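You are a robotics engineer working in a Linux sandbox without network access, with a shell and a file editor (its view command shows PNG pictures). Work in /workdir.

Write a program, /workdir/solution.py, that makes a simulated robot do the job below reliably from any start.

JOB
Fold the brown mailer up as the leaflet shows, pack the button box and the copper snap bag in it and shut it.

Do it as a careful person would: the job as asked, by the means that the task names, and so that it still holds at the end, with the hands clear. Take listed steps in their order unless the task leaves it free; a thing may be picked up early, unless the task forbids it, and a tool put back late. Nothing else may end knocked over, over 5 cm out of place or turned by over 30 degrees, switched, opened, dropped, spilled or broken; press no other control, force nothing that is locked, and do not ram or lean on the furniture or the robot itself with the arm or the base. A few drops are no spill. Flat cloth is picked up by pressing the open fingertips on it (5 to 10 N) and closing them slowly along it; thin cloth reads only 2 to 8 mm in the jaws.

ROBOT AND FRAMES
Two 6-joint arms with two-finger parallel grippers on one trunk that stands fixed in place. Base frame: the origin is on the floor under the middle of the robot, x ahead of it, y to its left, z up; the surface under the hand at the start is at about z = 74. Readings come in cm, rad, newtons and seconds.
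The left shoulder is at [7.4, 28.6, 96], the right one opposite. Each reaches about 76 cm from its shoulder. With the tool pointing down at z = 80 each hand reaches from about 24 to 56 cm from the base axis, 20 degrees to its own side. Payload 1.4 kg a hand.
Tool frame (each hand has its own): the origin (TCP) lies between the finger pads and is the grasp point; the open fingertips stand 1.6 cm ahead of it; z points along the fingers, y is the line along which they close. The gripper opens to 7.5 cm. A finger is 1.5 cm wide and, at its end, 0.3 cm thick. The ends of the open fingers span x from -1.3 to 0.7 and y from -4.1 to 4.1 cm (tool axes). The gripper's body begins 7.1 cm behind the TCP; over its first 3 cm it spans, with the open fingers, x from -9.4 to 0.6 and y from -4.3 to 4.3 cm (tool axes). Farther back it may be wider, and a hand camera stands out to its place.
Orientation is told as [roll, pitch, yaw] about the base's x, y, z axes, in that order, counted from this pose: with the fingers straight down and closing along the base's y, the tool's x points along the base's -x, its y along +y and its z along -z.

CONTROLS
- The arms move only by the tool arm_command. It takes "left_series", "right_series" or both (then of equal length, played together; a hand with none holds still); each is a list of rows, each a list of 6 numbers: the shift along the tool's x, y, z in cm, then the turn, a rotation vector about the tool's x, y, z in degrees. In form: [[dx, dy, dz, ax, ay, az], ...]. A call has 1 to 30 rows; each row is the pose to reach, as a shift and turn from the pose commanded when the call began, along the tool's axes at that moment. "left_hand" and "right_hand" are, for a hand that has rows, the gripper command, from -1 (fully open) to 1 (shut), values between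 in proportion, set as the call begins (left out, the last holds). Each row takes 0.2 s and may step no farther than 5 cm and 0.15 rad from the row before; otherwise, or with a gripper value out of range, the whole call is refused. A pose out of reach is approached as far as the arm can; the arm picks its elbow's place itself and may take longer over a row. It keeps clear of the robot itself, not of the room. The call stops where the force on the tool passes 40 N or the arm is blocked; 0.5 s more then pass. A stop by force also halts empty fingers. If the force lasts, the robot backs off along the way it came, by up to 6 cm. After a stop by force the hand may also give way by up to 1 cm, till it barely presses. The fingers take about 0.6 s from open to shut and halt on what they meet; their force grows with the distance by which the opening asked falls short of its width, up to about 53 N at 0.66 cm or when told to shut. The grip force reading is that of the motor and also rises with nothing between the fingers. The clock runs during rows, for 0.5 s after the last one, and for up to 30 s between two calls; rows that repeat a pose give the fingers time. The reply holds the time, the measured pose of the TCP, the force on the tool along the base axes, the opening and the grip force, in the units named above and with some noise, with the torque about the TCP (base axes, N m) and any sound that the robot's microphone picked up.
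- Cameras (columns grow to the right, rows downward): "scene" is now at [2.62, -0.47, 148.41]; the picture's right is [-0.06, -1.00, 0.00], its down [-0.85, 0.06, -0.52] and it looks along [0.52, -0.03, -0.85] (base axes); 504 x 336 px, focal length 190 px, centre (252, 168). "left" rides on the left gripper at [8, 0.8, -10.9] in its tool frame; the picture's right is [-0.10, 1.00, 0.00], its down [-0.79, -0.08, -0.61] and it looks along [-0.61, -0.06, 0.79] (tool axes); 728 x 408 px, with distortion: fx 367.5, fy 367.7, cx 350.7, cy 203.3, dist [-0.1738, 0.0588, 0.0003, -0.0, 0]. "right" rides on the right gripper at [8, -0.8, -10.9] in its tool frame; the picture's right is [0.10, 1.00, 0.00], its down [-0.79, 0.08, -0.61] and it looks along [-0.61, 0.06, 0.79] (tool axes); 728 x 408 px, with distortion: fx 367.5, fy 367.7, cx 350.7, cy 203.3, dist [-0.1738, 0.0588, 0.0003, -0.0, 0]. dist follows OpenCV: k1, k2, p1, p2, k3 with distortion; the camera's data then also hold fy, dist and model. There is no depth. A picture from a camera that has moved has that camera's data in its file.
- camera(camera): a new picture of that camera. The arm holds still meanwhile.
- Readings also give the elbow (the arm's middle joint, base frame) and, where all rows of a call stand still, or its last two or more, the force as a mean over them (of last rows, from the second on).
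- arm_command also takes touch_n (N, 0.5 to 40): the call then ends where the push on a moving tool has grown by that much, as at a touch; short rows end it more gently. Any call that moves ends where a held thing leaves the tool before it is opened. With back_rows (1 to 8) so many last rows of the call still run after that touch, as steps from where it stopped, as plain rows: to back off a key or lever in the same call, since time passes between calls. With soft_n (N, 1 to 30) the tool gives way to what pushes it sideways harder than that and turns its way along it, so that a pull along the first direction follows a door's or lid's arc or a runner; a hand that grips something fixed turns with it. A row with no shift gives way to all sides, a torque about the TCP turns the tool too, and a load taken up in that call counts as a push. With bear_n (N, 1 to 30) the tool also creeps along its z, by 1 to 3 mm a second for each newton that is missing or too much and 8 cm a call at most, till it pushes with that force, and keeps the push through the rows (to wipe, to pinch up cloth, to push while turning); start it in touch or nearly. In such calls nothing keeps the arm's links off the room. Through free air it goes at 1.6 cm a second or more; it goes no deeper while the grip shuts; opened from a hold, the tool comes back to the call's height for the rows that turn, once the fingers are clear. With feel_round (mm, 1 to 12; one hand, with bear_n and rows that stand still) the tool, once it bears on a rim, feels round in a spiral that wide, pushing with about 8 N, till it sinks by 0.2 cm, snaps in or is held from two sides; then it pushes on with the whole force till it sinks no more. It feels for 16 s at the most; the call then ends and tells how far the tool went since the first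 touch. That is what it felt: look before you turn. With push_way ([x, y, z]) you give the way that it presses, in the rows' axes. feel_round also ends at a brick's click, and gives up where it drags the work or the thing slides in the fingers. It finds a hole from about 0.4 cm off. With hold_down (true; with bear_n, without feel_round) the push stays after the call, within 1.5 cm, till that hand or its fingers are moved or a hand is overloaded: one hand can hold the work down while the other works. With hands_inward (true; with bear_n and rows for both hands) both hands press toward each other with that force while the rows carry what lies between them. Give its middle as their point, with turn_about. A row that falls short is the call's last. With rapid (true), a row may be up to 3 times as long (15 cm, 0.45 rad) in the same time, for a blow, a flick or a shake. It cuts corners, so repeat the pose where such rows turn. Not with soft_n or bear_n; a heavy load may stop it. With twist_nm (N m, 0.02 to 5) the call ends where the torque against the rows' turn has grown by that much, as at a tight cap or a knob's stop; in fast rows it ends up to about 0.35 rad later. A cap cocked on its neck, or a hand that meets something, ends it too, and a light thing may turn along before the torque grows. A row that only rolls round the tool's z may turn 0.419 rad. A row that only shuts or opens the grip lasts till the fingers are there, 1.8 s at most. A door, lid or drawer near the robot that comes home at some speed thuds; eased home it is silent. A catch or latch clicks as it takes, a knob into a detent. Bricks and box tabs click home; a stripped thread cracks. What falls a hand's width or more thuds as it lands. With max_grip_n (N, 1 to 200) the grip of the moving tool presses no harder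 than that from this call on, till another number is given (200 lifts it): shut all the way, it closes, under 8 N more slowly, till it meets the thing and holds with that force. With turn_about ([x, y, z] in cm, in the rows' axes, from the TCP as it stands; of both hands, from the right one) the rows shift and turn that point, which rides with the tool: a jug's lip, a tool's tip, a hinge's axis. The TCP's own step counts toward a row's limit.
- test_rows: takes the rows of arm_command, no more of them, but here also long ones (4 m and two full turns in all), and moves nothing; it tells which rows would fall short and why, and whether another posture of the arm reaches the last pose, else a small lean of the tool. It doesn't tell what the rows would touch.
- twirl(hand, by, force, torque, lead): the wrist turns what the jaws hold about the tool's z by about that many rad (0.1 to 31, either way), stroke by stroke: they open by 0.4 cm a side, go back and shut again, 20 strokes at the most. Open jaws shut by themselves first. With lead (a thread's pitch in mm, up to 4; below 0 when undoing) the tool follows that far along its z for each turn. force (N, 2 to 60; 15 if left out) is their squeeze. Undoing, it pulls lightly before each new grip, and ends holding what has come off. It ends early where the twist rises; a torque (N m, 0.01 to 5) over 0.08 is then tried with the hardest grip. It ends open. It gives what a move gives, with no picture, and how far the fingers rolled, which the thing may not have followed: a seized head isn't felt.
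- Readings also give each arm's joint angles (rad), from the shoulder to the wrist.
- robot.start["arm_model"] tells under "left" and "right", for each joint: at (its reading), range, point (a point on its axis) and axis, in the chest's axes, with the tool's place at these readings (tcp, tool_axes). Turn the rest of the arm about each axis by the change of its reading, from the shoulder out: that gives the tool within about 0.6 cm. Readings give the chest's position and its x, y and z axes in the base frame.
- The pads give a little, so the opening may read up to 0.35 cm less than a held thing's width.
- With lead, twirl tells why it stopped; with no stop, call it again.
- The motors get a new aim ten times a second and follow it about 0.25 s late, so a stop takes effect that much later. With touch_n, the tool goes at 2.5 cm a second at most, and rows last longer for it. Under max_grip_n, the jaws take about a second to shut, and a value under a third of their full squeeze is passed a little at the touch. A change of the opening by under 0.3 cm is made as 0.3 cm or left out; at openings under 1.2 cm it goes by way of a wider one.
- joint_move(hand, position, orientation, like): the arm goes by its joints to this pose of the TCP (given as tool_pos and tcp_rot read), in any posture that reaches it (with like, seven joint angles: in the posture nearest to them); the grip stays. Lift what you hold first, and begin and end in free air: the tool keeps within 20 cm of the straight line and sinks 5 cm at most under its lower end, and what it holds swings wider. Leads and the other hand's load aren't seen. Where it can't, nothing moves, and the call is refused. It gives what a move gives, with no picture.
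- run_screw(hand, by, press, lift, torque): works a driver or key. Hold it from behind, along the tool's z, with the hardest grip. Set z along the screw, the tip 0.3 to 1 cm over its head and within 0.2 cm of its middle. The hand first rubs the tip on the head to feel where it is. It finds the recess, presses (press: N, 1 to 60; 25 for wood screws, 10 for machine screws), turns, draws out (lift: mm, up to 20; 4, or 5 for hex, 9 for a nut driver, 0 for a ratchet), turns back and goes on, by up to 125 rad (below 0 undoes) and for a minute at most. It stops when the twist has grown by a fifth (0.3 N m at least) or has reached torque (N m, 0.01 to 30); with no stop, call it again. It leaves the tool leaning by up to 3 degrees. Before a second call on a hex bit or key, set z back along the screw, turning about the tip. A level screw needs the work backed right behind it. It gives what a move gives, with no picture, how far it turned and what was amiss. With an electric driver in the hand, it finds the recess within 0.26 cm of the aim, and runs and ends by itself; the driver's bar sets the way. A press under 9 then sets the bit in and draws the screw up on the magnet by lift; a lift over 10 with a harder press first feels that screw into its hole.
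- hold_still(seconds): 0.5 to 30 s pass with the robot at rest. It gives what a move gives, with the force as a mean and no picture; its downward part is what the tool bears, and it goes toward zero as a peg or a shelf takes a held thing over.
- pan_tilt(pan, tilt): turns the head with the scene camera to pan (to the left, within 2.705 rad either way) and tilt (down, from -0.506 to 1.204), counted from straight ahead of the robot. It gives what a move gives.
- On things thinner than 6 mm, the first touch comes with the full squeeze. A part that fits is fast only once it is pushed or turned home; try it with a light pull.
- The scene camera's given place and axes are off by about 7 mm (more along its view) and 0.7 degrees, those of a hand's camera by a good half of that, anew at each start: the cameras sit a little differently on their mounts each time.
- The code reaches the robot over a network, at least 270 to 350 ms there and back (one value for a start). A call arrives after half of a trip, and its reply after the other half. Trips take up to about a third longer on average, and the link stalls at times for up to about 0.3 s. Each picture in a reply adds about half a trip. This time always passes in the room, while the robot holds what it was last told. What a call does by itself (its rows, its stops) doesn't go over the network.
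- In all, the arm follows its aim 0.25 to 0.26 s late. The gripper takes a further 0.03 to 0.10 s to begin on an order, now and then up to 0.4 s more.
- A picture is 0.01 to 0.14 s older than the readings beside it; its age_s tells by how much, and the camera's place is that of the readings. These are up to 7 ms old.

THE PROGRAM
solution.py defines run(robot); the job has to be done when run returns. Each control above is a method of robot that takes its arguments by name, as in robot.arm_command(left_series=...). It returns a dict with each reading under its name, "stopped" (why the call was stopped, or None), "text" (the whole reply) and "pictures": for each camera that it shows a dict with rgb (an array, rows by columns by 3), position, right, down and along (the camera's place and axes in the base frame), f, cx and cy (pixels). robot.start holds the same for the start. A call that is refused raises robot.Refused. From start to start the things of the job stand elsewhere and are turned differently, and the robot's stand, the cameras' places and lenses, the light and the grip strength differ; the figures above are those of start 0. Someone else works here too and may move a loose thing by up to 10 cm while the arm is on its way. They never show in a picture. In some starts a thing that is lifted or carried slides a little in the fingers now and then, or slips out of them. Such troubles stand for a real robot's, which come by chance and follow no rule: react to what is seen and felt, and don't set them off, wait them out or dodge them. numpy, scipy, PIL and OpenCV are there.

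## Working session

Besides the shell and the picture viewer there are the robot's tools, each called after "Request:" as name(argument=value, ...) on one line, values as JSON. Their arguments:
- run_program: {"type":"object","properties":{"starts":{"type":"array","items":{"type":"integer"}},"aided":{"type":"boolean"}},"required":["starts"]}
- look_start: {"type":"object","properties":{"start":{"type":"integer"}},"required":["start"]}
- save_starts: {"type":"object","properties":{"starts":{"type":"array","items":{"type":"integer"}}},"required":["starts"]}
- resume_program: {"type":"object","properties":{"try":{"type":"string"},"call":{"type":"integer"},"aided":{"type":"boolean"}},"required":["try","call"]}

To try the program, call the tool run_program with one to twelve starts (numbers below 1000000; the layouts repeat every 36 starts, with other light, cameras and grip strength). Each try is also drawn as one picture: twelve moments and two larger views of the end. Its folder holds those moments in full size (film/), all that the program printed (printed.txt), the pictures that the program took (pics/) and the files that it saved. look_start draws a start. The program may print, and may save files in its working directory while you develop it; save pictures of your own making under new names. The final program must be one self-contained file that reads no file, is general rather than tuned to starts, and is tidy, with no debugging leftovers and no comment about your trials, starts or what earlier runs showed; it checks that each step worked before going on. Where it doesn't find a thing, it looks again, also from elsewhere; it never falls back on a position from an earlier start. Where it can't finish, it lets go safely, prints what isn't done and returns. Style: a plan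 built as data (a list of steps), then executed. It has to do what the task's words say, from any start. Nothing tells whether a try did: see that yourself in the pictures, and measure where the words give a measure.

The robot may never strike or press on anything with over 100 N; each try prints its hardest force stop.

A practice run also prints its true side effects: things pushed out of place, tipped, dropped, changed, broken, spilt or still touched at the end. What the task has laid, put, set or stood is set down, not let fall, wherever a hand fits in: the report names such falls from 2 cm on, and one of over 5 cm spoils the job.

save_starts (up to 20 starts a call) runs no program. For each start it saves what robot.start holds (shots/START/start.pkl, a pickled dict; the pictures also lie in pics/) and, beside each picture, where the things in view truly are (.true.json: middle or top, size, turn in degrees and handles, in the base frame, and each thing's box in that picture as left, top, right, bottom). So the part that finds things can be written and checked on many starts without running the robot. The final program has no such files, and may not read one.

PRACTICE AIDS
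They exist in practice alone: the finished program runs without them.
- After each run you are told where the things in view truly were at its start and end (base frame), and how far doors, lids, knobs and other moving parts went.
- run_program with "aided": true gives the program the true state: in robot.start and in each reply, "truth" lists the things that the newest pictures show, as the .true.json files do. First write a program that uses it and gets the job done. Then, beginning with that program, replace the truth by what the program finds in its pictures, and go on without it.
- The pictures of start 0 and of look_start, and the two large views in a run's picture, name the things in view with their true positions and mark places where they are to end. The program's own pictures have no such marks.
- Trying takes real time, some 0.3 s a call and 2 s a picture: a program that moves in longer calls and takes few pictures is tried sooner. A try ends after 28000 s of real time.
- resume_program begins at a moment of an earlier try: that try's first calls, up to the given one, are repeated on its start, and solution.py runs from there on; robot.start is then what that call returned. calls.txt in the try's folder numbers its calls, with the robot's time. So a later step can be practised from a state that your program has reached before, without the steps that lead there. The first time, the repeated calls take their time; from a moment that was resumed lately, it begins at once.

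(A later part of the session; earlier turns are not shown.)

Request:
run_program(starts=[159,161,162,163,164,165,167,170,171,175,176,177], aided=true)

```text
start 159: the program ran to its end; ended at 1010 s after 440 calls; force stops 1, the hardest at 40 N; side effects: none; picture: runs/102_start159/film.png
truly, at the start (base frame, cm): brown mailer middle [44.5, -4.6, 74.1], turned -127.0 degrees; button box middle [55.4, -28.9, 74.9], turned -160.0 degrees; brown mailer inside top [44.8, -4.8, 74.3], turned -127.0 degrees; copper snap bag middle [55.5, 40.5, 74.9], turned 127.0 degrees; brown mailer right front ear middle [31.6, -8.4, 74.1], turned to -0.0 degrees (shut 90.0, open 0.0); brown mailer right wall top middle [35.3, -16.8, 74.1], turned to -0.0 degrees (shut 90.0, open 0.0); brown mailer right outer wall middle [37.3, -14.1, 74.1], turned to -0.0 degrees (shut 90.0, open 0.0); brown mailer right inner wall middle [33.3, -19.5, 74.1], turned to -0.0 degrees (shut 90.0, open 0.0); brown mailer right back ear middle [44.5, -18.0, 74.1], turned to 0.0 degrees (shut 90.0, open 0.0); brown mailer front wall middle [37.9, 0.3, 74.1], turned to 0.0 degrees (shut 90.0, open 0.0); brown mailer back wall middle [51.1, -9.5, 74.1], turned to -0.0 degrees (shut 90.0, open 0.0); brown mailer right lid wing middle [51.5, -22.3, 74.1], turned to 0.0 degrees (shut 90.0, open 0.0); brown mailer left front ear middle [44.4, 8.8, 74.1], turned to -0.0 degrees (shut 90.0, open 0.0); brown mailer lid middle [57.5, -14.3, 74.1], turned to -0.0 degrees (shut 90.0, open 0.0); brown mailer left outer wall middle [51.6, 5.0, 74.1], turned to -0.0 degrees (shut 90.0, open 0.0); brown mailer left back ear middle [57.4, -0.8, 74.1], turned to 0.0 degrees (shut 90.0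, open 0.0)
truly, at the end (base frame, cm): brown mailer middle [42.5, -1.4, 74.1], turned -91.0 degrees; brown mailer right wall top middle [42.3, -9.9, 80.3], turned to 84.4 degrees (shut 90.0, open 0.0); brown mailer right front ear middle [39.4, -9.8, 77.1], turned to 89.4 degrees (shut 90.0, open 0.0); brown mailer right outer wall middle [42.3, -10.2, 77.2], turned to 89.6 degrees (shut 90.0, open 0.0); brown mailer left wall top middle [42.6, 7.1, 80.3], turned to 82.1 degrees (shut 90.0, open 0.0); brown mailer right inner wall middle [42.3, -9.5, 77.4], turned to 94.9 degrees (shut 90.0, open 0.0); brown mailer right lid wing middle [42.4, -9.1, 77.8], turned to 90.9 degrees (shut 90.0, open 0.0); brown mailer left front ear middle [39.7, 7.2, 77.1], turned to 89.4 degrees (shut 90.0, open 0.0); brown mailer left outer wall middle [42.6, 7.5, 77.2], turned to 89.6 degrees (shut 90.0, open 0.0); brown mailer left inner wall middle [42.6, 6.7, 77.4], turned to 97.2 degrees (shut 90.0, open 0.0); brown mailer left lid wing middle [42.7, 6.1, 77.8], turned to 95.4 degrees (shut 90.0, open 0.0); brown mailer front wall middle [37.3, -1.3, 77.2], turned to 89.2 degrees (shut 90.0, open 0.0); brown mailer tuck flap middle [37.6, -1.3, 77.1], turned to 88.1 degrees (shut 90.0, open 0.0); brown mailer lid middle [42.5, -1.4, 80.0], turned to 91.5 degrees (shut 90.0, open 0.0); brown mailer back wall middle [47.6, -1.5, 77.2], turned to 91.2 degrees (shut 90.0, open 0.0); knurled mast rod middle [36.5, -51.0, 81.0], turned -90.0 degrees
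truly, parts that move: brown mailer right front ear turns from 90 (shut) to 0 (open) degrees: -0 at the start, -20 to 144.7 on the way, 89.4 at the end; brown mailer right wall top turns from 90 (shut) to 0 (open) degrees: -0 at the start, -0 to 98.4 on the way, 84.4 at the end; brown mailer right outer wall turns from 90 (shut) to 0 (open) degrees: -0 at the start, -0.1 to 90.4 on the way, 89.6 at the end; brown mailer right inner wall turns from 90 (shut) to 0 (open) degrees: -0 at the start, -0 to 119.3 on the way, 94.9 at the end; brown mailer right back ear turns from 90 (shut) to 0 (open) degrees: 0 at the start, -21 to 136.3 on the way, 89.4 at the end; brown mailer front wall turns from 90 (shut) to 0 (open) degrees: 0 at the start, 0 to 145.5 on the way, 89.2 at the end; brown mailer back wall turns from 90 (shut) to 0 (open) degrees: -0 at the start, -0 to 145.4 on the way, 91.2 at the end; brown mailer right lid wing turns from 90 (shut) to 0 (open) degrees: 0 at the start, -0.1 to 156.6 on the way, 90.9 at the end
[25] edge 28 far 72 M 43.9,-4.5,-126.5 G -0.6,0.1,0.5
The mailer is folded, packed and shut.
last: [440] press lid home: 92 88 off 0.1,0.0,0.3 {'tu': -13, 'Lto': 7, 'Lin': -8, 'Rto': 5, 'Rin': -5}  t=1010

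start 161: the program ran to its end; ended at 978 s after 417 calls; force stops 1, the hardest at 40 N; side effects: none; picture: runs/102_start161/film.png
truly, at the start (base frame, cm): brown mailer middle [46.8, -6.1, 74.1], turned -4.0 degrees; button box middle [37.2, -24.9, 74.9], turned -89.0 degrees; brown mailer inside top [46.8, -5.7, 74.3], turned -4.0 degrees; copper snap bag middle [39.3, 34.9, 74.9], turned -146.0 degrees; brown mailer left front ear middle [35.5, -13.5, 74.1], turned to -0.0 degrees (shut 90.0, open 0.0); brown mailer left lid wing middle [37.9, 10.7, 74.1], turned to 0.0 degrees (shut 90.0, open 0.0); brown mailer left back ear middle [36.6, 2.6, 74.1], turned to 0.0 degrees (shut 90.0, open 0.0); brown mailer left outer wall middle [34.9, -5.3, 74.1], turned to -0.0 degrees (shut 90.0, open 0.0); brown mailer front wall middle [46.2, -14.3, 74.1], turned to 0.0 degrees (shut 90.0, open 0.0); brown mailer left wall top middle [31.5, -5.1, 74.1], turned to -0.0 degrees (shut 90.0, open 0.0); brown mailer left inner wall middle [28.2, -4.9, 74.1], turned to -0.0 degrees (shut 90.0, open 0.0); brown mailer lid middle [47.8, 10.1, 74.1], turned to -0.0 degrees (shut 90.0, open 0.0); brown mailer tuck flap middle [48.3, 17.7, 74.1], turned to -0.0 degrees (shut 90.0, open 0.0); brown mailer back wall middle [47.3, 2.1, 74.1], turned to -0.0 degrees (shut 90.0, open 0.0); brown mailer right front ear middle [56.9, -14.9, 74.1], turned to -0.0 degrees (shut 90.0, open 0.0); brown mailer right outer wall middle [58.6, -6.9, 74.1], turned to -0.0 degrees (shut 90.0, open 0.0)
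truly, at the end (base frame, cm): brown mailer middle [40.2, -1.2, 74.1], turned -93.0 degrees; brown mailer right wall top middle [39.7, -9.7, 80.3], turned to 89.2 degrees (shut 90.0, open 0.0); brown mailer right front ear middle [36.8, -9.5, 77.1], turned to 89.4 degrees (shut 90.0, open 0.0); brown mailer left wall top middle [40.7, 7.4, 80.2], turned to 90.6 degrees (shut 90.0, open 0.0); brown mailer right outer wall middle [39.7, -10.0, 77.2], turned to 89.5 degrees (shut 90.0, open 0.0); brown mailer left front ear middle [37.8, 7.5, 77.1], turned to 89.4 degrees (shut 90.0, open 0.0); brown mailer right inner wall middle [39.7, -9.3, 77.3], turned to 90.2 degrees (shut 90.0, open 0.0); brown mailer right lid wing middle [39.9, -8.7, 77.8], turned to 93.7 degrees (shut 90.0, open 0.0); brown mailer left outer wall middle [40.7, 7.7, 77.2], turned to 89.5 degrees (shut 90.0, open 0.0); brown mailer left inner wall middle [40.7, 7.0, 77.3], turned to 88.7 degrees (shut 90.0, open 0.0); brown mailer left lid wing middle [40.8, 6.3, 77.8], turned to 95.5 degrees (shut 90.0, open 0.0); brown mailer lid middle [40.2, -1.2, 80.0], turned to 91.5 degrees (shut 90.0, open 0.0); brown mailer front wall middle [35.0, -0.9, 77.2], turned to 89.2 degrees (shut 90.0, open 0.0); brown mailer tuck flap middle [35.3, -0.9, 77.1], turned to 88.1 degrees (shut 90.0, open 0.0); brown mailer back wall middle [45.3, -1.4, 77.2], turned to 91.2 degrees (shut 90.0, open 0.0); knurled mast rod middle [31.5, -56.0, 81.0], turned -90.0 degrees
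truly, parts that move: brown mailer left front ear turns from 90 (shut) to 0 (open) degrees: -0 at the start, -41.8 to 146 on the way, 89.4 at the end; brown mailer left lid wing turns from 90 (shut) to 0 (open) degrees: 0 at the start, -1.4 to 165.1 on the way, 95.5 at the end; brown mailer left back ear turns from 90 (shut) to 0 (open) degrees: 0 at the start, -27.8 to 142.4 on the way, 89.4 at the end; brown mailer left outer wall turns from 90 (shut) to 0 (open) degrees: -0 at the start, -0 to 90.4 on the way, 89.5 at the end; brown mailer front wall turns from 90 (shut) to 0 (open) degrees: 0 at the start, 0 to 153.2 on the way, 89.2 at the end; brown mailer left wall top turns from 90 (shut) to 0 (open) degrees: -0 at the start, -0 to 99.7 on the way, 90.6 at the end; brown mailer left inner wall turns from 90 (shut) to 0 (open) degrees: -0 at the start, -0 to 119.4 on the way, 88.7 at the end; brown mailer lid turns from 90 (shut) to 0 (open) degrees: -0 at the start, -11.8 to 91.5 on the way, 91.5 at the end
[25] edge 25 far 71 M 47.0,-5.6,-3.3 G 0.2,0.5,0.7
The mailer is folded, packed and shut.
last: [417] press lid home: 92 88 off -0.2,-0.0,-0.9   t=978

start 162: the program ran to its end; ended at 1056 s after 451 calls; force stops 0; side effects: none; picture: runs/102_start162/film.png
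truly, at the start (base frame, cm): brown mailer middle [39.7, 2.0, 74.1], turned -77.0 degrees; button box middle [44.3, -26.6, 74.9], turned 164.0 degrees; brown mailer inside top [40.1, 2.0, 74.3], turned -77.0 degrees; copper snap bag middle [31.0, 39.5, 74.9], turned -73.0 degrees; brown mailer right front ear middle [34.3, -10.3, 74.1], turned to -0.0 degrees (shut 90.0, open 0.0); brown mailer front wall middle [31.7, 0.1, 74.1], turned to 0.0 degrees (shut 90.0, open 0.0); brown mailer left front ear middle [29.4, 10.6, 74.1], turned to -0.0 degrees (shut 90.0, open 0.0); brown mailer left wall top middle [36.2, 16.8, 74.1], turned to -0.0 degrees (shut 90.0, open 0.0); brown mailer left outer wall middle [37.0, 13.5, 74.1], turned to -0.0 degrees (shut 90.0, open 0.0); brown mailer left inner wall middle [35.5, 20.0, 74.1], turned to -0.0 degrees (shut 90.0, open 0.0); brown mailer right outer wall middle [42.4, -9.6, 74.1], turned to -0.0 degrees (shut 90.0, open 0.0); brown mailer right wall top middle [43.2, -12.9, 74.1], turned to -0.0 degrees (shut 90.0, open 0.0); brown mailer left back ear middle [45.1, 14.3, 74.1], turned to 0.0 degrees (shut 90.0, open 0.0); brown mailer right inner wall middle [43.9, -16.1, 74.1], turned to -0.0 degrees (shut 90.0, open 0.0); brown mailer back wall middle [47.7, 3.8, 74.1], turned to -0.0 degrees (shut 90.0, open 0.0); brown mailer right back ear middle [50.0, -6.7, 74.1], turned to 0.0 degrees (shut 90.0, open 0.0)
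truly, at the end (base frame, cm): brown mailer middle [40.7, -1.3, 74.1], turned -93.0 degrees; brown mailer right wall top middle [40.2, -9.8, 80.3], turned to 89.0 degrees (shut 90.0, open 0.0); brown mailer right front ear middle [37.3, -9.6, 77.1], turned to 89.4 degrees (shut 90.0, open 0.0); brown mailer right outer wall middle [40.2, -10.1, 77.2], turned to 89.5 degrees (shut 90.0, open 0.0); brown mailer left wall top middle [41.2, 7.2, 80.2], turned to 91.4 degrees (shut 90.0, open 0.0); brown mailer right inner wall middle [40.2, -9.4, 77.3], turned to 90.3 degrees (shut 90.0, open 0.0); brown mailer right lid wing middle [40.4, -8.8, 77.8], turned to 94.6 degrees (shut 90.0, open 0.0); brown mailer left front ear middle [38.2, 7.4, 77.1], turned to 89.4 degrees (shut 90.0, open 0.0); brown mailer left outer wall middle [41.2, 7.5, 77.2], turned to 89.5 degrees (shut 90.0, open 0.0); brown mailer left inner wall middle [41.2, 6.8, 77.3], turned to 87.9 degrees (shut 90.0, open 0.0); brown mailer left lid wing middle [41.2, 6.2, 77.8], turned to 95.7 degrees (shut 90.0, open 0.0); brown mailer lid middle [40.7, -1.3, 80.0], turned to 91.5 degrees (shut 90.0, open 0.0); brown mailer front wall middle [35.5, -1.0, 77.2], turned to 89.2 degrees (shut 90.0, open 0.0); brown mailer tuck flap middle [35.8, -1.0, 77.1], turned to 88.1 degrees (shut 90.0, open 0.0); brown mailer back wall middle [45.8, -1.6, 77.2], turned to 91.2 degrees (shut 90.0, open 0.0); knurled mast rod middle [31.5, -46.0, 81.0], turned -90.0 degrees
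truly, parts that move: brown mailer right front ear turns from 90 (shut) to 0 (open) degrees: -0 at the start, -29.1 to 145.3 on the way, 89.4 at the end; brown mailer front wall turns from 90 (shut) to 0 (open) degrees: 0 at the start, 0 to 148.9 on the way, 89.2 at the end; brown mailer left front ear turns from 90 (shut) to 0 (open) degrees: -0 at the start, -29.1 to 145.2 on the way, 89.4 at the end; brown mailer left wall top turns from 90 (shut) to 0 (open) degrees: -0 at the start, -0 to 99.7 on the way, 91.4 at the end; brown mailer left outer wall turns from 90 (shut) to 0 (open) degrees: -0 at the start, -0 to 90.4 on the way, 89.5 at the end; brown mailer left inner wall turns from 90 (shut) to 0 (open) degrees: -0 at the start, -0 to 119.2 on the way, 87.9 at the end; brown mailer right outer wall turns from 90 (shut) to 0 (open) degrees: -0 at the start, -0 to 90.4 on the way, 89.5 at the end; brown mailer right wall top turns from 90 (shut) to 0 (open) degrees: -0 at the start, -0 to 99.5 on the way, 89 at the end
[25] edge 23 far 70 M 39.5,1.8,-76.9 G -0.2,-0.2,0.1
The mailer is folded, packed and shut.
last: [451] press lid home: 92 88 off -0.1,0.2,-0.4 {'li': 25, 'tu': -22}  t=1056

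start 163: the program ran to its end; ended at 1318 s after 552 calls; force stops 1, the hardest at 40 N; side effects: none; picture: runs/102_start163/film.png
truly, at the start (base frame, cm): brown mailer middle [40.4, 11.5, 74.1], turned 138.0 degrees; button box middle [49.1, -15.8, 74.9], turned -52.0 degrees; brown mailer inside top [40.1, 11.2, 74.3], turned 138.0 degrees; copper snap bag middle [24.9, 51.3, 74.9], turned -169.0 degrees; knurled mast rod middle [26.5, -46.0, 81.0], turned -90.0 degrees; teal thread cone middle [36.5, -44.2, 79.6], turned 120.0 degrees; plain mast rod middle [26.5, -51.5, 81.0], turned -90.0 degrees; orange thread cone middle [36.5, -53.5, 79.6], turned -20.0 degrees; purple thread cone middle [46.0, -44.2, 79.6], turned 50.0 degrees; peg block middle [26.5, -51.0, 75.2], turned -90.0 degrees; brown mailer right front ear middle [37.8, 24.7, 74.1], turned to -0.0 degrees (shut 90.0, open 0.0); black thumb nut middle [26.5, -56.5, 76.1], turned -90.0 degrees; yellow thread cone middle [46.0, -53.5, 79.6], turned -90.0 degrees; brown mailer right inner wall middle [26.6, 24.0, 74.1], turned to -0.0 degrees (shut 90.0, open 0.0); brown mailer right wall top middle [29.1, 21.8, 74.1], turned to -0.0 degrees (shut 90.0, open 0.0); brown mailer right outer wall middle [31.6, 19.5, 74.1], turned to -0.0 degrees (shut 90.0, open 0.0)
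truly, at the end (base frame, cm): brown mailer middle [43.3, -0.6, 74.1], turned -90.0 degrees; brown mailer right front ear middle [35.9, -10.0, 77.0], turned to -66.7 degrees (shut 90.0, open 0.0); brown mailer left front ear middle [36.0, 8.8, 77.0], turned to -66.7 degrees (shut 90.0, open 0.0); brown mailer right wall top middle [43.3, -9.2, 80.2], turned to 91.1 degrees (shut 90.0, open 0.0); brown mailer left wall top middle [43.3, 7.9, 80.2], turned to 93.0 degrees (shut 90.0, open 0.0); brown mailer right outer wall middle [43.3, -9.5, 77.2], turned to 89.5 degrees (shut 90.0, open 0.0); brown mailer right inner wall middle [43.3, -8.8, 77.3], turned to 88.2 degrees (shut 90.0, open 0.0); brown mailer right lid wing middle [43.4, -8.1, 77.8], turned to 96.1 degrees (shut 90.0, open 0.0); brown mailer left outer wall middle [43.3, 8.2, 77.2], turned to 89.5 degrees (shut 90.0, open 0.0); brown mailer left inner wall middle [43.3, 7.5, 77.2], turned to 86.3 degrees (shut 90.0, open 0.0); brown mailer left lid wing middle [43.4, 6.7, 77.8], turned to 99.2 degrees (shut 90.0, open 0.0); brown mailer front wall middle [38.0, -0.6, 77.2], turned to 87.9 degrees (shut 90.0, open 0.0); brown mailer tuck flap middle [38.4, -0.6, 77.1], turned to 88.1 degrees (shut 90.0, open 0.0); brown mailer lid middle [43.3, -0.6, 80.0], turned to 91.4 degrees (shut 90.0, open 0.0); brown mailer back wall middle [48.4, -0.6, 77.2], turned to 91.2 degrees (shut 90.0, open 0.0); teal thread cone middle [36.6, -44.3, 79.6], turned 115.0 degrees
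truly, parts that move: brown mailer right front ear turns from 90 (shut) to 0 (open) degrees: -0 at the start, -78.8 to 0.1 on the way, -66.7 at the end; brown mailer right inner wall turns from 90 (shut) to 0 (open) degrees: -0 at the start, -0.1 to 120.3 on the way, 88.2 at the end; brown mailer right wall top turns from 90 (shut) to 0 (open) degrees: -0 at the start, -0.1 to 100.1 on the way, 91.1 at the end; brown mailer right outer wall turns from 90 (shut) to 0 (open) degrees: -0 at the start, -0 to 90.4 on the way, 89.5 at the end; brown mailer tuck flap turns from 90 (shut) to 0 (open) degrees: -0 at the start, -0 to 115.6 on the way, 88.1 at the end; brown mailer left lid wing turns from 90 (shut) to 0 (open) degrees: 0 at the start, -7.9 to 171.7 on the way, 99.2 at the end; brown mailer lid turns from 90 (shut) to 0 (open) degrees: -0 at the start, -10.5 to 91.5 on the way, 91.4 at the end; brown mailer right back ear turns from 90 (shut) to 0 (open) degrees: 0 at the start, -23.7 to 136.4 on the way, 89.4 at the end
[25] edge 20 far 61 M 40.4,11.4,137.4 G 0.0,-0.1,-0.6
The mailer is folded, packed and shut.
last: [552] press lid home: 91 88 off 0.0,-0.3,-1.3 {'tu': -11, 'Lfrea': 156, 'Rfrea': 156}  t=1317

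start 164: the program ran to its end; ended at 1006 s after 425 calls; force stops 1, the hardest at 40 N; side effects: none; picture: runs/102_start164/film.png
truly, at the start (base frame, cm): brown mailer middle [39.9, 10.8, 74.1], turned -115.0 degrees; button box middle [56.3, -13.6, 74.9], turned 53.0 degrees; brown mailer inside top [40.2, 10.6, 74.3], turned -115.0 degrees; copper snap bag middle [55.4, 37.3, 74.9], turned -118.0 degrees; knurled mast rod middle [36.5, -46.0, 81.0], turned -90.0 degrees; plain mast rod middle [36.5, -51.5, 81.0], turned -90.0 degrees; teal thread cone middle [46.5, -44.2, 79.6], turned 120.0 degrees; orange thread cone middle [46.5, -53.5, 79.6], turned -20.0 degrees; peg block middle [36.5, -51.0, 75.2], turned -90.0 degrees; black thumb nut middle [36.5, -56.5, 76.1], turned -90.0 degrees; purple thread cone middle [56.0, -44.2, 79.6], turned 50.0 degrees; yellow thread cone middle [56.0, -53.5, 79.6], turned -90.0 degrees; bar rest middle [39.5, -78.0, 74.6], turned -90.0 degrees; brown mailer left front ear middle [37.2, 24.0, 74.1], turned to -0.0 degrees (shut 90.0, open 0.0); cone stand base middle [50.2, -78.0, 78.5], turned -90.0 degrees; brown mailer left inner wall middle [47.8, 27.6, 74.1], turned to -0.0 degrees (shut 90.0, open 0.0)
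truly, at the end (base frame, cm): brown mailer middle [41.5, 0.2, 74.1], turned -92.0 degrees; brown mailer right wall top middle [41.2, -8.3, 80.3], turned to 88.4 degrees (shut 90.0, open 0.0); brown mailer left wall top middle [41.8, 8.7, 80.2], turned to 92.8 degrees (shut 90.0, open 0.0); brown mailer left front ear middle [38.9, 8.8, 77.1], turned to 89.4 degrees (shut 90.0, open 0.0); brown mailer right front ear middle [38.2, -8.2, 77.1], turned to 89.4 degrees (shut 90.0, open 0.0); brown mailer right outer wall middle [41.2, -8.7, 77.2], turned to 89.5 degrees (shut 90.0, open 0.0); brown mailer left outer wall middle [41.8, 9.0, 77.2], turned to 89.6 degrees (shut 90.0, open 0.0); brown mailer right inner wall middle [41.2, -8.0, 77.3], turned to 90.9 degrees (shut 90.0, open 0.0); brown mailer left inner wall middle [41.8, 8.3, 77.3], turned to 86.5 degrees (shut 90.0, open 0.0); brown mailer right lid wing middle [41.3, -7.2, 77.8], turned to 97.9 degrees (shut 90.0, open 0.0); brown mailer left lid wing middle [41.9, 7.7, 77.8], turned to 94.2 degrees (shut 90.0, open 0.0); brown mailer front wall middle [36.3, 0.4, 77.2], turned to 89.2 degrees (shut 90.0, open 0.0); brown mailer tuck flap middle [36.6, 0.4, 77.1], turned to 88.1 degrees (shut 90.0, open 0.0); brown mailer lid middle [41.5, 0.2, 80.0], turned to 91.5 degrees (shut 90.0, open 0.0); brown mailer back wall middle [46.6, 0.0, 77.2], turned to 91.2 degrees (shut 90.0, open 0.0); knurled mast rod middle [36.5, -46.0, 81.0], turned -90.0 degrees
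truly, parts that move: brown mailer left front ear turns from 90 (shut) to 0 (open) degrees: -0 at the start, -29.7 to 143.1 on the way, 89.4 at the end; brown mailer left inner wall turns from 90 (shut) to 0 (open) degrees: -0 at the start, -0 to 119.4 on the way, 86.5 at the end; brown mailer left wall top turns from 90 (shut) to 0 (open) degrees: -0 at the start, -0 to 99.7 on the way, 92.8 at the end; brown mailer left outer wall turns from 90 (shut) to 0 (open) degrees: -0 at the start, -0 to 90.4 on the way, 89.6 at the end; brown mailer front wall turns from 90 (shut) to 0 (open) degrees: 0 at the start, 0 to 149 on the way, 89.2 at the end; brown mailer right inner wall turns from 90 (shut) to 0 (open) degrees: -0 at the start, -0 to 119.4 on the way, 90.9 at the end; brown mailer right wall top turns from 90 (shut) to 0 (open) degrees: -0 at the start, -0.1 to 99.7 on the way, 88.4 at the end; brown mailer right outer wall turns from 90 (shut) to 0 (open) degrees: -0 at the start, -0 to 90.4 on the way, 89.5 at the end
[25] edge 29 far 70 M 40.2,10.9,-115.4 G 0.3,0.1,-0.4
The mailer is folded, packed and shut.
last: [425] press lid home: 92 88 off -0.1,0.3,0.2 {'tu': -15}  t=1006

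start 165: the program ran to its end; ended at 917 s after 407 calls; force stops 0; side effects: none; picture: runs/102_start165/film.png
truly, at the start (base frame, cm): brown mailer middle [36.0, 1.3, 74.1], turned -105.0 degrees; button box middle [47.9, -27.6, 74.9], turned 140.0 degrees; brown mailer inside top [36.4, 1.2, 74.3], turned -105.0 degrees; copper snap bag middle [57.6, 23.5, 74.9], turned 25.0 degrees; brown mailer right inner wall middle [31.2, -16.7, 74.1], turned to -0.0 degrees (shut 90.0, open 0.0); brown mailer right wall top middle [32.1, -13.5, 74.1], turned to -0.0 degrees (shut 90.0, open 0.0); brown mailer right outer wall middle [32.9, -10.2, 74.1], turned to -0.0 degrees (shut 90.0, open 0.0); brown mailer right back ear middle [41.0, -11.2, 74.1], turned to 0.0 degrees (shut 90.0, open 0.0); brown mailer right front ear middle [25.4, -7.0, 74.1], turned to -0.0 degrees (shut 90.0, open 0.0); brown mailer right lid wing middle [49.1, -12.5, 74.1], turned to 0.0 degrees (shut 90.0, open 0.0); brown mailer back wall middle [43.9, -0.8, 74.1], turned to -0.0 degrees (shut 90.0, open 0.0); brown mailer lid middle [51.7, -2.9, 74.1], turned to -0.0 degrees (shut 90.0, open 0.0); brown mailer front wall middle [28.1, 3.4, 74.1], turned to 0.0 degrees (shut 90.0, open 0.0); brown mailer tuck flap middle [59.1, -4.8, 74.1], turned to -0.0 degrees (shut 90.0, open 0.0); brown mailer left back ear middle [46.5, 9.6, 74.1], turned to 0.0 degrees (shut 90.0, open 0.0); brown mailer left outer wall middle [39.0, 12.8, 74.1], turned to -0.0 degrees (shut 90.0, open 0.0)
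truly, at the end (base frame, cm): brown mailer middle [43.0, 0.1, 74.1], turned -91.0 degrees; button box middle [43.6, -2.4, 75.2], turned 180.0 degrees; brown mailer inside top [43.4, 0.1, 74.3], turned -91.0 degrees; copper snap bag middle [42.8, 10.1, 75.6]; plain mast rod middle [31.5, -61.5, 81.0], turned -90.0 degrees; knurled mast rod middle [31.5, -56.0, 81.0], turned -90.0 degrees; teal thread cone middle [41.5, -54.2, 79.6], turned 120.0 degrees; orange thread cone middle [41.5, -63.5, 79.6], turned -20.0 degrees; black thumb nut middle [31.5, -66.5, 76.1], turned -90.0 degrees; peg block middle [31.5, -61.0, 75.2], turned -90.0 degrees; purple thread cone middle [51.0, -54.2, 79.6], turned 50.0 degrees; yellow thread cone middle [51.0, -63.5, 79.6], turned -90.0 degrees
truly, parts that move: brown mailer right inner wall turns from 90 (shut) to 0 (open) degrees: -0 at the start, -0 to 119.7 on the way, 92.2 at the end; brown mailer right wall top turns from 90 (shut) to 0 (open) degrees: -0 at the start, -0 to 99.3 on the way, 87.1 at the end; brown mailer right outer wall turns from 90 (shut) to 0 (open) degrees: -0 at the start, -0 to 90.4 on the way, 89.5 at the end; brown mailer right back ear turns from 90 (shut) to 0 (open) degrees: 0 at the start, -24.7 to 138.9 on the way, 89.4 at the end; brown mailer right front ear turns from 90 (shut) to 0 (open) degrees: -0 at the start, -33.3 to 144.9 on the way, 89.4 at the end; brown mailer right lid wing turns from 90 (shut) to 0 (open) degrees: 0 at the start, 0 to 1.9 on the way, 0.2 at the end; brown mailer back wall turns from 90 (shut) to 0 (open) degrees: -0 at the start, -0.1 to 146.9 on the way, 89.5 at the end; brown mailer lid turns from 90 (shut) to 0 (open) degrees: -0 at the start, -10.6 to 11.2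 on the way, -0 at the end
[25] edge 25 far 68 M 36.3,1.2,-104.7 G 0.3,-0.1,0.3
Stopped: could not lay the copper snap bag ready.  Not done: pack the copper snap bag; shut the lid; press the lid home.
last: [407] lay copper snap bag re:   the copper snap bag is not to be seen t=917

start 167: the program ran to its end; ended at 1129 s after 468 calls; force stops 0; side effects: order buttons was dropped, not set down; button box was let fall 5 cm into its place; picture: runs/102_start167/film.png
truly, at the start (base frame, cm): brown mailer middle [31.2, -7.1, 74.1], turned -95.0 degrees; button box middle [46.3, -31.8, 74.9], turned -93.0 degrees; brown mailer inside top [31.6, -7.2, 74.3], turned -95.0 degrees; copper snap bag middle [48.2, 12.5, 74.9], turned 145.0 degrees; knurled mast rod middle [26.5, -66.0, 81.0], turned -90.0 degrees; teal thread cone middle [36.5, -64.2, 79.6], turned 120.0 degrees; plain mast rod middle [26.5, -71.5, 81.0], turned -90.0 degrees; peg block middle [26.5, -71.0, 75.2], turned -90.0 degrees; purple thread cone middle [46.0, -64.2, 79.6], turned 50.0 degrees; orange thread cone middle [36.5, -73.5, 79.6], turned -20.0 degrees; brown mailer right inner wall middle [29.6, -25.6, 74.1], turned to -0.0 degrees (shut 90.0, open 0.0); black thumb nut middle [26.5, -76.5, 76.1], turned -90.0 degrees; brown mailer left inner wall middle [32.9, 11.4, 74.1], turned to -0.0 degrees (shut 90.0, open 0.0); brown mailer right wall top middle [29.9, -22.3, 74.1], turned to -0.0 degrees (shut 90.0, open 0.0); yellow thread cone middle [46.0, -73.5, 79.6], turned -90.0 degrees; brown mailer left wall top middle [32.6, 8.1, 74.1], turned to -0.0 degrees (shut 90.0, open 0.0)
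truly, at the end (base frame, cm): brown mailer middle [43.2, -1.1, 74.1], turned -95.0 degrees; button box middle [42.0, -3.1, 75.2], turned -5.0 degrees; copper snap bag middle [43.7, 3.2, 75.4]; brown mailer right wall top middle [42.5, -9.6, 80.3], turned to 89.2 degrees (shut 90.0, open 0.0); brown mailer right lid wing middle [42.5, -8.6, 78.7], turned to 95.3 degrees (shut 90.0, open 0.0); brown mailer right outer wall middle [42.5, -9.9, 77.2], turned to 89.5 degrees (shut 90.0, open 0.0); brown mailer right inner wall middle [42.6, -9.2, 77.3], turned to 90.1 degrees (shut 90.0, open 0.0); brown mailer left wall top middle [43.9, 7.4, 80.2], turned to 93.2 degrees (shut 90.0, open 0.0); brown mailer left front ear middle [41.0, 7.6, 77.1], turned to 89.4 degrees (shut 90.0, open 0.0); brown mailer left lid wing middle [43.7, 6.4, 78.7], turned to 93.8 degrees (shut 90.0, open 0.0); brown mailer left outer wall middle [43.9, 7.7, 77.2], turned to 89.6 degrees (shut 90.0, open 0.0); brown mailer left inner wall middle [43.9, 7.0, 77.2], turned to 86.1 degrees (shut 90.0, open 0.0); brown mailer tuck flap middle [38.4, -0.7, 78.9], turned to 96.8 degrees (shut 90.0, open 0.0); brown mailer lid middle [43.4, -1.1, 80.9], turned to 81.7 degrees (shut 90.0, open 0.0); brown mailer front wall middle [38.1, -0.7, 77.2], turned to 89.6 degrees (shut 90.0, open 0.0); brown mailer back wall middle [48.3, -1.5, 77.2], turned to 90.5 degrees (shut 90.0, open 0.0)
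truly, parts that move: brown mailer right inner wall turns from 90 (shut) to 0 (open) degrees: -0 at the start, -0 to 119.5 on the way, 90.1 at the end; brown mailer left inner wall turns from 90 (shut) to 0 (open) degrees: -0 at the start, -0 to 112.7 on the way, 86.1 at the end; brown mailer right wall top turns from 90 (shut) to 0 (open) degrees: -0 at the start, -0 to 99.3 on the way, 89.2 at the end; brown mailer left wall top turns from 90 (shut) to 0 (open) degrees: -0 at the start, -0 to 99.6 on the way, 93.2 at the end; brown mailer right outer wall turns from 90 (shut) to 0 (open) degrees: -0 at the start, -0 to 90.4 on the way, 89.5 at the end; brown mailer right front ear turns from 90 (shut) to 0 (open) degrees: -0 at the start, -21 to 146.2 on the way, 89.4 at the end; brown mailer right back ear turns from 90 (shut) to 0 (open) degrees: 0 at the start, -21.7 to 138.9 on the way, 89.4 at the end; brown mailer right lid wing turns from 90 (shut) to 0 (open) degrees: 0 at the start, -0.1 to 166.3 on the way, 95.3 at the end
[25] edge 21 far 62 M 30.4,-7.1,-95.4 G -0.8,-0.0,-0.4
Stopped: could not press the lid home.  Not done: press the lid home.
last: [468] press lid home: 82 97 off 0.1,-0.2,0.5 {'tu': -7}  t=1129

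start 170: the program ran to its end; ended at 956 s after 397 calls; force stops 0; side effects: order snaps was dropped, not set down; copper snap bag was let fall 8 cm into its place; picture: runs/102_start170/film.png
truly, at the start (base frame, cm): brown mailer middle [45.5, -2.4, 74.1], turned 14.0 degrees; button box middle [41.9, -46.4, 74.9], turned 153.0 degrees; brown mailer inside top [45.4, -2.0, 74.3], turned 14.0 degrees; copper snap bag middle [44.7, 31.2, 74.9], turned 83.0 degrees; knurled mast rod middle [31.5, -61.0, 81.0], turned -90.0 degrees; plain mast rod middle [31.5, -66.5, 81.0], turned -90.0 degrees; teal thread cone middle [41.5, -59.2, 79.6], turned 120.0 degrees; brown mailer left lid wing middle [32.0, 11.0, 74.1], turned to 0.0 degrees (shut 90.0, open 0.0); brown mailer left back ear middle [33.1, 2.8, 74.1], turned to 0.0 degrees (shut 90.0, open 0.0); brown mailer lid middle [41.6, 13.4, 74.1], turned to -0.0 degrees (shut 90.0, open 0.0); peg block middle [31.5, -66.0, 75.2], turned -90.0 degrees; brown mailer back wall middle [43.5, 5.6, 74.1], turned to -0.0 degrees (shut 90.0, open 0.0); orange thread cone middle [41.5, -68.5, 79.6], turned -20.0 degrees; brown mailer tuck flap middle [39.8, 20.8, 74.1], turned to -0.0 degrees (shut 90.0, open 0.0); brown mailer left outer wall middle [33.9, -5.3, 74.1], turned to -0.0 degrees (shut 90.0, open 0.0); black thumb nut middle [31.5, -71.5, 76.1], turned -90.0 degrees
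truly, at the end (base frame, cm): brown mailer middle [43.5, -0.2, 74.1], turned -90.0 degrees; brown mailer right wall top middle [43.6, -8.8, 80.3], turned to 88.0 degrees (shut 90.0, open 0.0); brown mailer right front ear middle [40.6, -8.8, 77.1], turned to 89.4 degrees (shut 90.0, open 0.0); brown mailer left wall top middle [43.5, 8.3, 80.3], turned to 90.1 degrees (shut 90.0, open 0.0); brown mailer left front ear middle [40.5, 8.3, 77.1], turned to 89.4 degrees (shut 90.0, open 0.0); brown mailer right outer wall middle [43.6, -9.1, 77.2], turned to 89.5 degrees (shut 90.0, open 0.0); brown mailer right inner wall middle [43.6, -8.4, 77.3], turned to 91.3 degrees (shut 90.0, open 0.0); brown mailer right lid wing middle [43.7, -7.7, 77.8], turned to 96.9 degrees (shut 90.0, open 0.0); brown mailer left outer wall middle [43.5, 8.6, 77.2], turned to 89.5 degrees (shut 90.0, open 0.0); brown mailer left inner wall middle [43.5, 7.9, 77.3], turned to 89.3 degrees (shut 90.0, open 0.0); brown mailer left lid wing middle [43.6, 7.1, 77.8], turned to 99.2 degrees (shut 90.0, open 0.0); brown mailer front wall middle [38.3, -0.3, 77.2], turned to 89.2 degrees (shut 90.0, open 0.0); brown mailer tuck flap middle [38.6, -0.3, 77.1], turned to 88.1 degrees (shut 90.0, open 0.0); brown mailer lid middle [43.5, -0.2, 80.0], turned to 91.5 degrees (shut 90.0, open 0.0); brown mailer back wall middle [48.6, -0.2, 77.2], turned to 91.2 degrees (shut 90.0, open 0.0); knurled mast rod middle [31.5, -61.0, 81.0], turned -90.0 degrees
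truly, parts that move: brown mailer left lid wing turns from 90 (shut) to 0 (open) degrees: 0 at the start, -0.1 to 169.3 on the way, 99.2 at the end; brown mailer left back ear turns from 90 (shut) to 0 (open) degrees: 0 at the start, -23.8 to 144.2 on the way, 89.4 at the end; brown mailer lid turns from 90 (shut) to 0 (open) degrees: -0 at the start, -10 to 91.5 on the way, 91.5 at the end; brown mailer back wall turns from 90 (shut) to 0 (open) degrees: -0 at the start, -0 to 146.4 on the way, 91.2 at the end; brown mailer tuck flap turns from 90 (shut) to 0 (open) degrees: -0 at the start, -0 to 115.8 on the way, 88.1 at the end; brown mailer left outer wall turns from 90 (shut) to 0 (open) degrees: -0 at the start, -0 to 90.4 on the way, 89.5 at the end; brown mailer right lid wing turns from 90 (shut) to 0 (open) degrees: 0 at the start, -0.1 to 165.9 on the way, 96.9 at the end; brown mailer left front ear turns from 90 (shut) to 0 (open) degrees: -0 at the start, -27.8 to 144.7 on the way, 89.4 at the end
[25] edge 23 far 69 M 44.3,-2.8,14.0 G -1.2,-0.4,0.0
The mailer is folded, packed and shut.
last: [397] press lid home: 92 88 off -0.1,-0.1,0.4 {'tu': -9}  t=956

start 171: the program ran to its end; ended at 920 s after 394 calls; force stops 0; side effects: none; picture: runs/102_start171/film.png
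truly, at the start (base frame, cm): brown mailer middle [43.6, 0.2, 74.1], turned 132.0 degrees; button box middle [60.3, -28.8, 74.9], turned 49.0 degrees; brown mailer inside top [43.3, -0.1, 74.3], turned 132.0 degrees; copper snap bag middle [45.3, 28.3, 74.9], turned -166.0 degrees; knurled mast rod middle [36.5, -51.0, 81.0], turned -90.0 degrees; plain mast rod middle [36.5, -56.5, 81.0], turned -90.0 degrees; teal thread cone middle [46.5, -49.2, 79.6], turned 120.0 degrees; peg block middle [36.5, -56.0, 75.2], turned -90.0 degrees; black thumb nut middle [36.5, -61.5, 76.1], turned -90.0 degrees; orange thread cone middle [46.5, -58.5, 79.6], turned -20.0 degrees; purple thread cone middle [56.0, -49.2, 79.6], turned 50.0 degrees; yellow thread cone middle [56.0, -58.5, 79.6], turned -90.0 degrees; brown mailer tuck flap middle [25.8, -15.9, 74.1], turned to -0.0 degrees (shut 90.0, open 0.0); brown mailer left lid wing middle [38.2, -18.1, 74.1], turned to 0.0 degrees (shut 90.0, open 0.0); brown mailer right inner wall middle [31.1, 13.9, 74.1], turned to -0.0 degrees (shut 90.0, open 0.0); brown mailer right wall top middle [33.3, 11.5, 74.1], turned to -0.0 degrees (shut 90.0, open 0.0)
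truly, at the end (base frame, cm): brown mailer middle [43.4, -0.1, 74.1], turned -92.0 degrees; brown mailer right wall top middle [43.1, -8.6, 80.3], turned to 90.0 degrees (shut 90.0, open 0.0); brown mailer right front ear middle [40.2, -8.5, 77.1], turned to 89.4 degrees (shut 90.0, open 0.0); brown mailer left wall top middle [43.7, 8.5, 80.3], turned to 90.1 degrees (shut 90.0, open 0.0); brown mailer left front ear middle [40.8, 8.5, 77.1], turned to 89.4 degrees (shut 90.0, open 0.0); brown mailer right outer wall middle [43.1, -8.9, 77.2], turned to 89.5 degrees (shut 90.0, open 0.0); brown mailer right inner wall middle [43.1, -8.2, 77.3], turned to 89.4 degrees (shut 90.0, open 0.0); brown mailer right lid wing middle [43.3, -7.4, 77.8], turned to 98.7 degrees (shut 90.0, open 0.0); brown mailer left outer wall middle [43.7, 8.8, 77.2], turned to 89.5 degrees (shut 90.0, open 0.0); brown mailer left inner wall middle [43.7, 8.1, 77.3], turned to 89.3 degrees (shut 90.0, open 0.0); brown mailer left lid wing middle [43.8, 7.3, 77.8], turned to 98.2 degrees (shut 90.0, open 0.0); brown mailer front wall middle [38.2, 0.1, 77.2], turned to 89.2 degrees (shut 90.0, open 0.0); brown mailer tuck flap middle [38.5, 0.1, 77.1], turned to 88.1 degrees (shut 90.0, open 0.0); brown mailer lid middle [43.4, -0.1, 80.0], turned to 91.5 degrees (shut 90.0, open 0.0); brown mailer back wall middle [48.5, -0.2, 77.2], turned to 91.2 degrees (shut 90.0, open 0.0); knurled mast rod middle [36.5, -51.0, 81.0], turned -90.0 degrees
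truly, parts that move: brown mailer tuck flap turns from 90 (shut) to 0 (open) degrees: -0 at the start, -0 to 115.8 on the way, 88.1 at the end; brown mailer left lid wing turns from 90 (shut) to 0 (open) degrees: 0 at the start, 0 to 167.7 on the way, 98.2 at the end; brown mailer right inner wall turns from 90 (shut) to 0 (open) degrees: -0 at the start, -0 to 119.5 on the way, 89.4 at the end; brown mailer right wall top turns from 90 (shut) to 0 (open) degrees: -0 at the start, -0 to 99.6 on the way, 90 at the end; brown mailer right front ear turns from 90 (shut) to 0 (open) degrees: -0 at the start, -27.9 to 145.7 on the way, 89.4 at the end; brown mailer right outer wall turns from 90 (shut) to 0 (open) degrees: -0 at the start, -0 to 90.4 on the way, 89.5 at the end; brown mailer lid turns from 90 (shut) to 0 (open) degrees: -0 at the start, -11.6 to 91.5 on the way, 91.5 at the end; brown mailer right back ear turns from 90 (shut) to 0 (open) degrees: 0 at the start, -23.9 to 142 on the way, 89.4 at the end
[25] edge 28 far 71 M 42.6,0.1,131.9 G -1.0,-0.1,-0.1
The mailer is folded, packed and shut.
last: [394] press lid home: 92 88 off -0.0,-0.1,0.1 {'tu': -9}  t=920

start 175: the program ran to its end; ended at 976 s after 412 calls; force stops 0; side effects: none; picture: runs/102_start175/film.png
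truly, at the start (base frame, cm): brown mailer middle [46.1, 10.5, 74.1], turned 17.0 degrees; button box middle [44.4, -37.6, 74.9], turned -140.0 degrees; brown mailer inside top [46.0, 10.9, 74.3], turned 17.0 degrees; copper snap bag middle [41.7, 44.8, 74.9], turned 41.0 degrees; knurled mast rod middle [31.5, -51.0, 81.0], turned -90.0 degrees; plain mast rod middle [31.5, -56.5, 81.0], turned -90.0 degrees; brown mailer left lid wing middle [31.8, 23.1, 74.1], turned to 0.0 degrees (shut 90.0, open 0.0); brown mailer left back ear middle [33.5, 15.0, 74.1], turned to 0.0 degrees (shut 90.0, open 0.0); brown mailer lid middle [41.3, 26.0, 74.1], turned to -0.0 degrees (shut 90.0, open 0.0); teal thread cone middle [41.5, -49.2, 79.6], turned 120.0 degrees; brown mailer back wall middle [43.7, 18.3, 74.1], turned to -0.0 degrees (shut 90.0, open 0.0); brown mailer tuck flap middle [39.1, 33.3, 74.1], turned to -0.0 degrees (shut 90.0, open 0.0); brown mailer left outer wall middle [34.7, 7.0, 74.1], turned to -0.0 degrees (shut 90.0, open 0.0); peg block middle [31.5, -56.0, 75.2], turned -90.0 degrees; brown mailer left wall top middle [31.5, 6.0, 74.1], turned to -0.0 degrees (shut 90.0, open 0.0); brown mailer right lid wing middle [50.8, 28.9, 74.1], turned to 0.0 degrees (shut 90.0, open 0.0)
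truly, at the end (base frame, cm): brown mailer middle [42.6, -0.7, 74.1], turned -88.0 degrees; brown mailer right wall top middle [42.9, -9.2, 80.3], turned to 85.6 degrees (shut 90.0, open 0.0); brown mailer right front ear middle [39.9, -9.3, 77.1], turned to 89.4 degrees (shut 90.0, open 0.0); brown mailer left wall top middle [42.3, 7.8, 80.2], turned to 93.2 degrees (shut 90.0, open 0.0); brown mailer left front ear middle [39.4, 7.7, 77.1], turned to 89.4 degrees (shut 90.0, open 0.0); brown mailer right outer wall middle [42.9, -9.6, 77.2], turned to 89.6 degrees (shut 90.0, open 0.0); brown mailer right inner wall middle [42.8, -8.9, 77.3], turned to 93.7 degrees (shut 90.0, open 0.0); brown mailer left outer wall middle [42.3, 8.1, 77.2], turned to 89.6 degrees (shut 90.0, open 0.0); brown mailer right lid wing middle [43.0, -8.2, 77.8], turned to 96.1 degrees (shut 90.0, open 0.0); brown mailer left inner wall middle [42.3, 7.4, 77.2], turned to 86.1 degrees (shut 90.0, open 0.0); brown mailer left lid wing middle [42.5, 6.6, 77.8], turned to 99.8 degrees (shut 90.0, open 0.0); brown mailer front wall middle [37.4, -0.9, 77.2], turned to 89.2 degrees (shut 90.0, open 0.0); brown mailer tuck flap middle [37.7, -0.9, 77.1], turned to 88.1 degrees (shut 90.0, open 0.0); brown mailer lid middle [42.6, -0.7, 80.0], turned to 91.5 degrees (shut 90.0, open 0.0); brown mailer back wall middle [47.7, -0.6, 77.2], turned to 91.2 degrees (shut 90.0, open 0.0); teal thread cone middle [41.5, -49.2, 79.6], turned 120.0 degrees
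truly, parts that move: brown mailer left lid wing turns from 90 (shut) to 0 (open) degrees: 0 at the start, -0.2 to 170.2 on the way, 99.8 at the end; brown mailer left back ear turns from 90 (shut) to 0 (open) degrees: 0 at the start, -23.8 to 135.6 on the way, 89.4 at the end; brown mailer lid turns from 90 (shut) to 0 (open) degrees: -0 at the start, -8.5 to 91.5 on the way, 91.5 at the end; brown mailer back wall turns from 90 (shut) to 0 (open) degrees: -0 at the start, -0 to 146.4 on the way, 91.2 at the end; brown mailer tuck flap turns from 90 (shut) to 0 (open) degrees: -0 at the start, -0 to 115.7 on the way, 88.1 at the end; brown mailer left outer wall turns from 90 (shut) to 0 (open) degrees: -0 at the start, -0 to 90.4 on the way, 89.6 at the end; brown mailer left wall top turns from 90 (shut) to 0 (open) degrees: -0 at the start, -0 to 99.7 on the way, 93.2 at the end; brown mailer right lid wing turns from 90 (shut) to 0 (open) degrees: 0 at the start, -0.1 to 164 on the way, 96.1 at the end
[25] edge 24 far 70 M 45.5,10.9,17.5 G -0.6,0.4,0.5
The mailer is folded, packed and shut.
last: [412] press lid home: 92 88 off -0.0,0.1,-0.1 {'tu': -13, 'Rin': -4}  t=976

start 176: the program ran to its end; ended at 958 s after 405 calls; force stops 0; side effects: none; picture: runs/102_start176/film.png
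truly, at the start (base frame, cm): brown mailer middle [44.7, 4.7, 74.1], turned -149.0 degrees; button box middle [45.6, -29.9, 74.9], turned 25.0 degrees; brown mailer inside top [44.9, 4.3, 74.3], turned -149.0 degrees; copper snap bag middle [53.2, 33.9, 74.9], turned 96.0 degrees; knurled mast rod middle [36.5, -51.0, 81.0], turned -90.0 degrees; plain mast rod middle [36.5, -56.5, 81.0], turned -90.0 degrees; teal thread cone middle [46.5, -49.2, 79.6], turned 120.0 degrees; peg block middle [36.5, -56.0, 75.2], turned -90.0 degrees; black thumb nut middle [36.5, -61.5, 76.1], turned -90.0 degrees; orange thread cone middle [46.5, -58.5, 79.6], turned -20.0 degrees; purple thread cone middle [56.0, -49.2, 79.6], turned 50.0 degrees; yellow thread cone middle [56.0, -58.5, 79.6], turned -90.0 degrees; brown mailer right lid wing middle [44.6, -14.4, 74.1], turned to 0.0 degrees (shut 90.0, open 0.0)
truly, at the end (base frame, cm): brown mailer middle [43.2, -0.4, 74.1], turned -93.0 degrees; brown mailer right wall top middle [42.8, -8.9, 80.3], turned to 82.9 degrees (shut 90.0, open 0.0); brown mailer right front ear middle [39.8, -8.8, 77.1], turned to 89.4 degrees (shut 90.0, open 0.0); brown mailer left wall top middle [43.6, 8.1, 80.3], turned to 83.8 degrees (shut 90.0, open 0.0); brown mailer left front ear middle [40.7, 8.2, 77.1], turned to 89.4 degrees (shut 90.0, open 0.0); brown mailer right outer wall middle [42.8, -9.3, 77.2], turned to 89.6 degrees (shut 90.0, open 0.0); brown mailer right inner wall middle [42.8, -8.5, 77.4], turned to 96.4 degrees (shut 90.0, open 0.0); brown mailer right lid wing middle [43.0, -7.8, 77.8], turned to 98.6 degrees (shut 90.0, open 0.0); brown mailer left outer wall middle [43.6, 8.4, 77.2], turned to 89.6 degrees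 (shut 90.0, open 0.0); brown mailer left inner wall middle [43.6, 7.7, 77.4], turned to 95.5 degrees (shut 90.0, open 0.0); brown mailer left lid wing middle [43.7, 7.1, 77.8], turned to 93.6 degrees (shut 90.0, open 0.0); brown mailer front wall middle [38.0, -0.2, 77.2], turned to 89.2 degrees (shut 90.0, open 0.0); brown mailer tuck flap middle [38.3, -0.2, 77.1], turned to 88.1 degrees (shut 90.0, open 0.0); brown mailer lid middle [43.2, -0.4, 80.0], turned to 91.5 degrees (shut 90.0, open 0.0); brown mailer back wall middle [48.3, -0.7, 77.2], turned to 91.2 degrees (shut 90.0, open 0.0); knurled mast rod middle [36.5, -51.0, 81.0], turned -90.0 degrees
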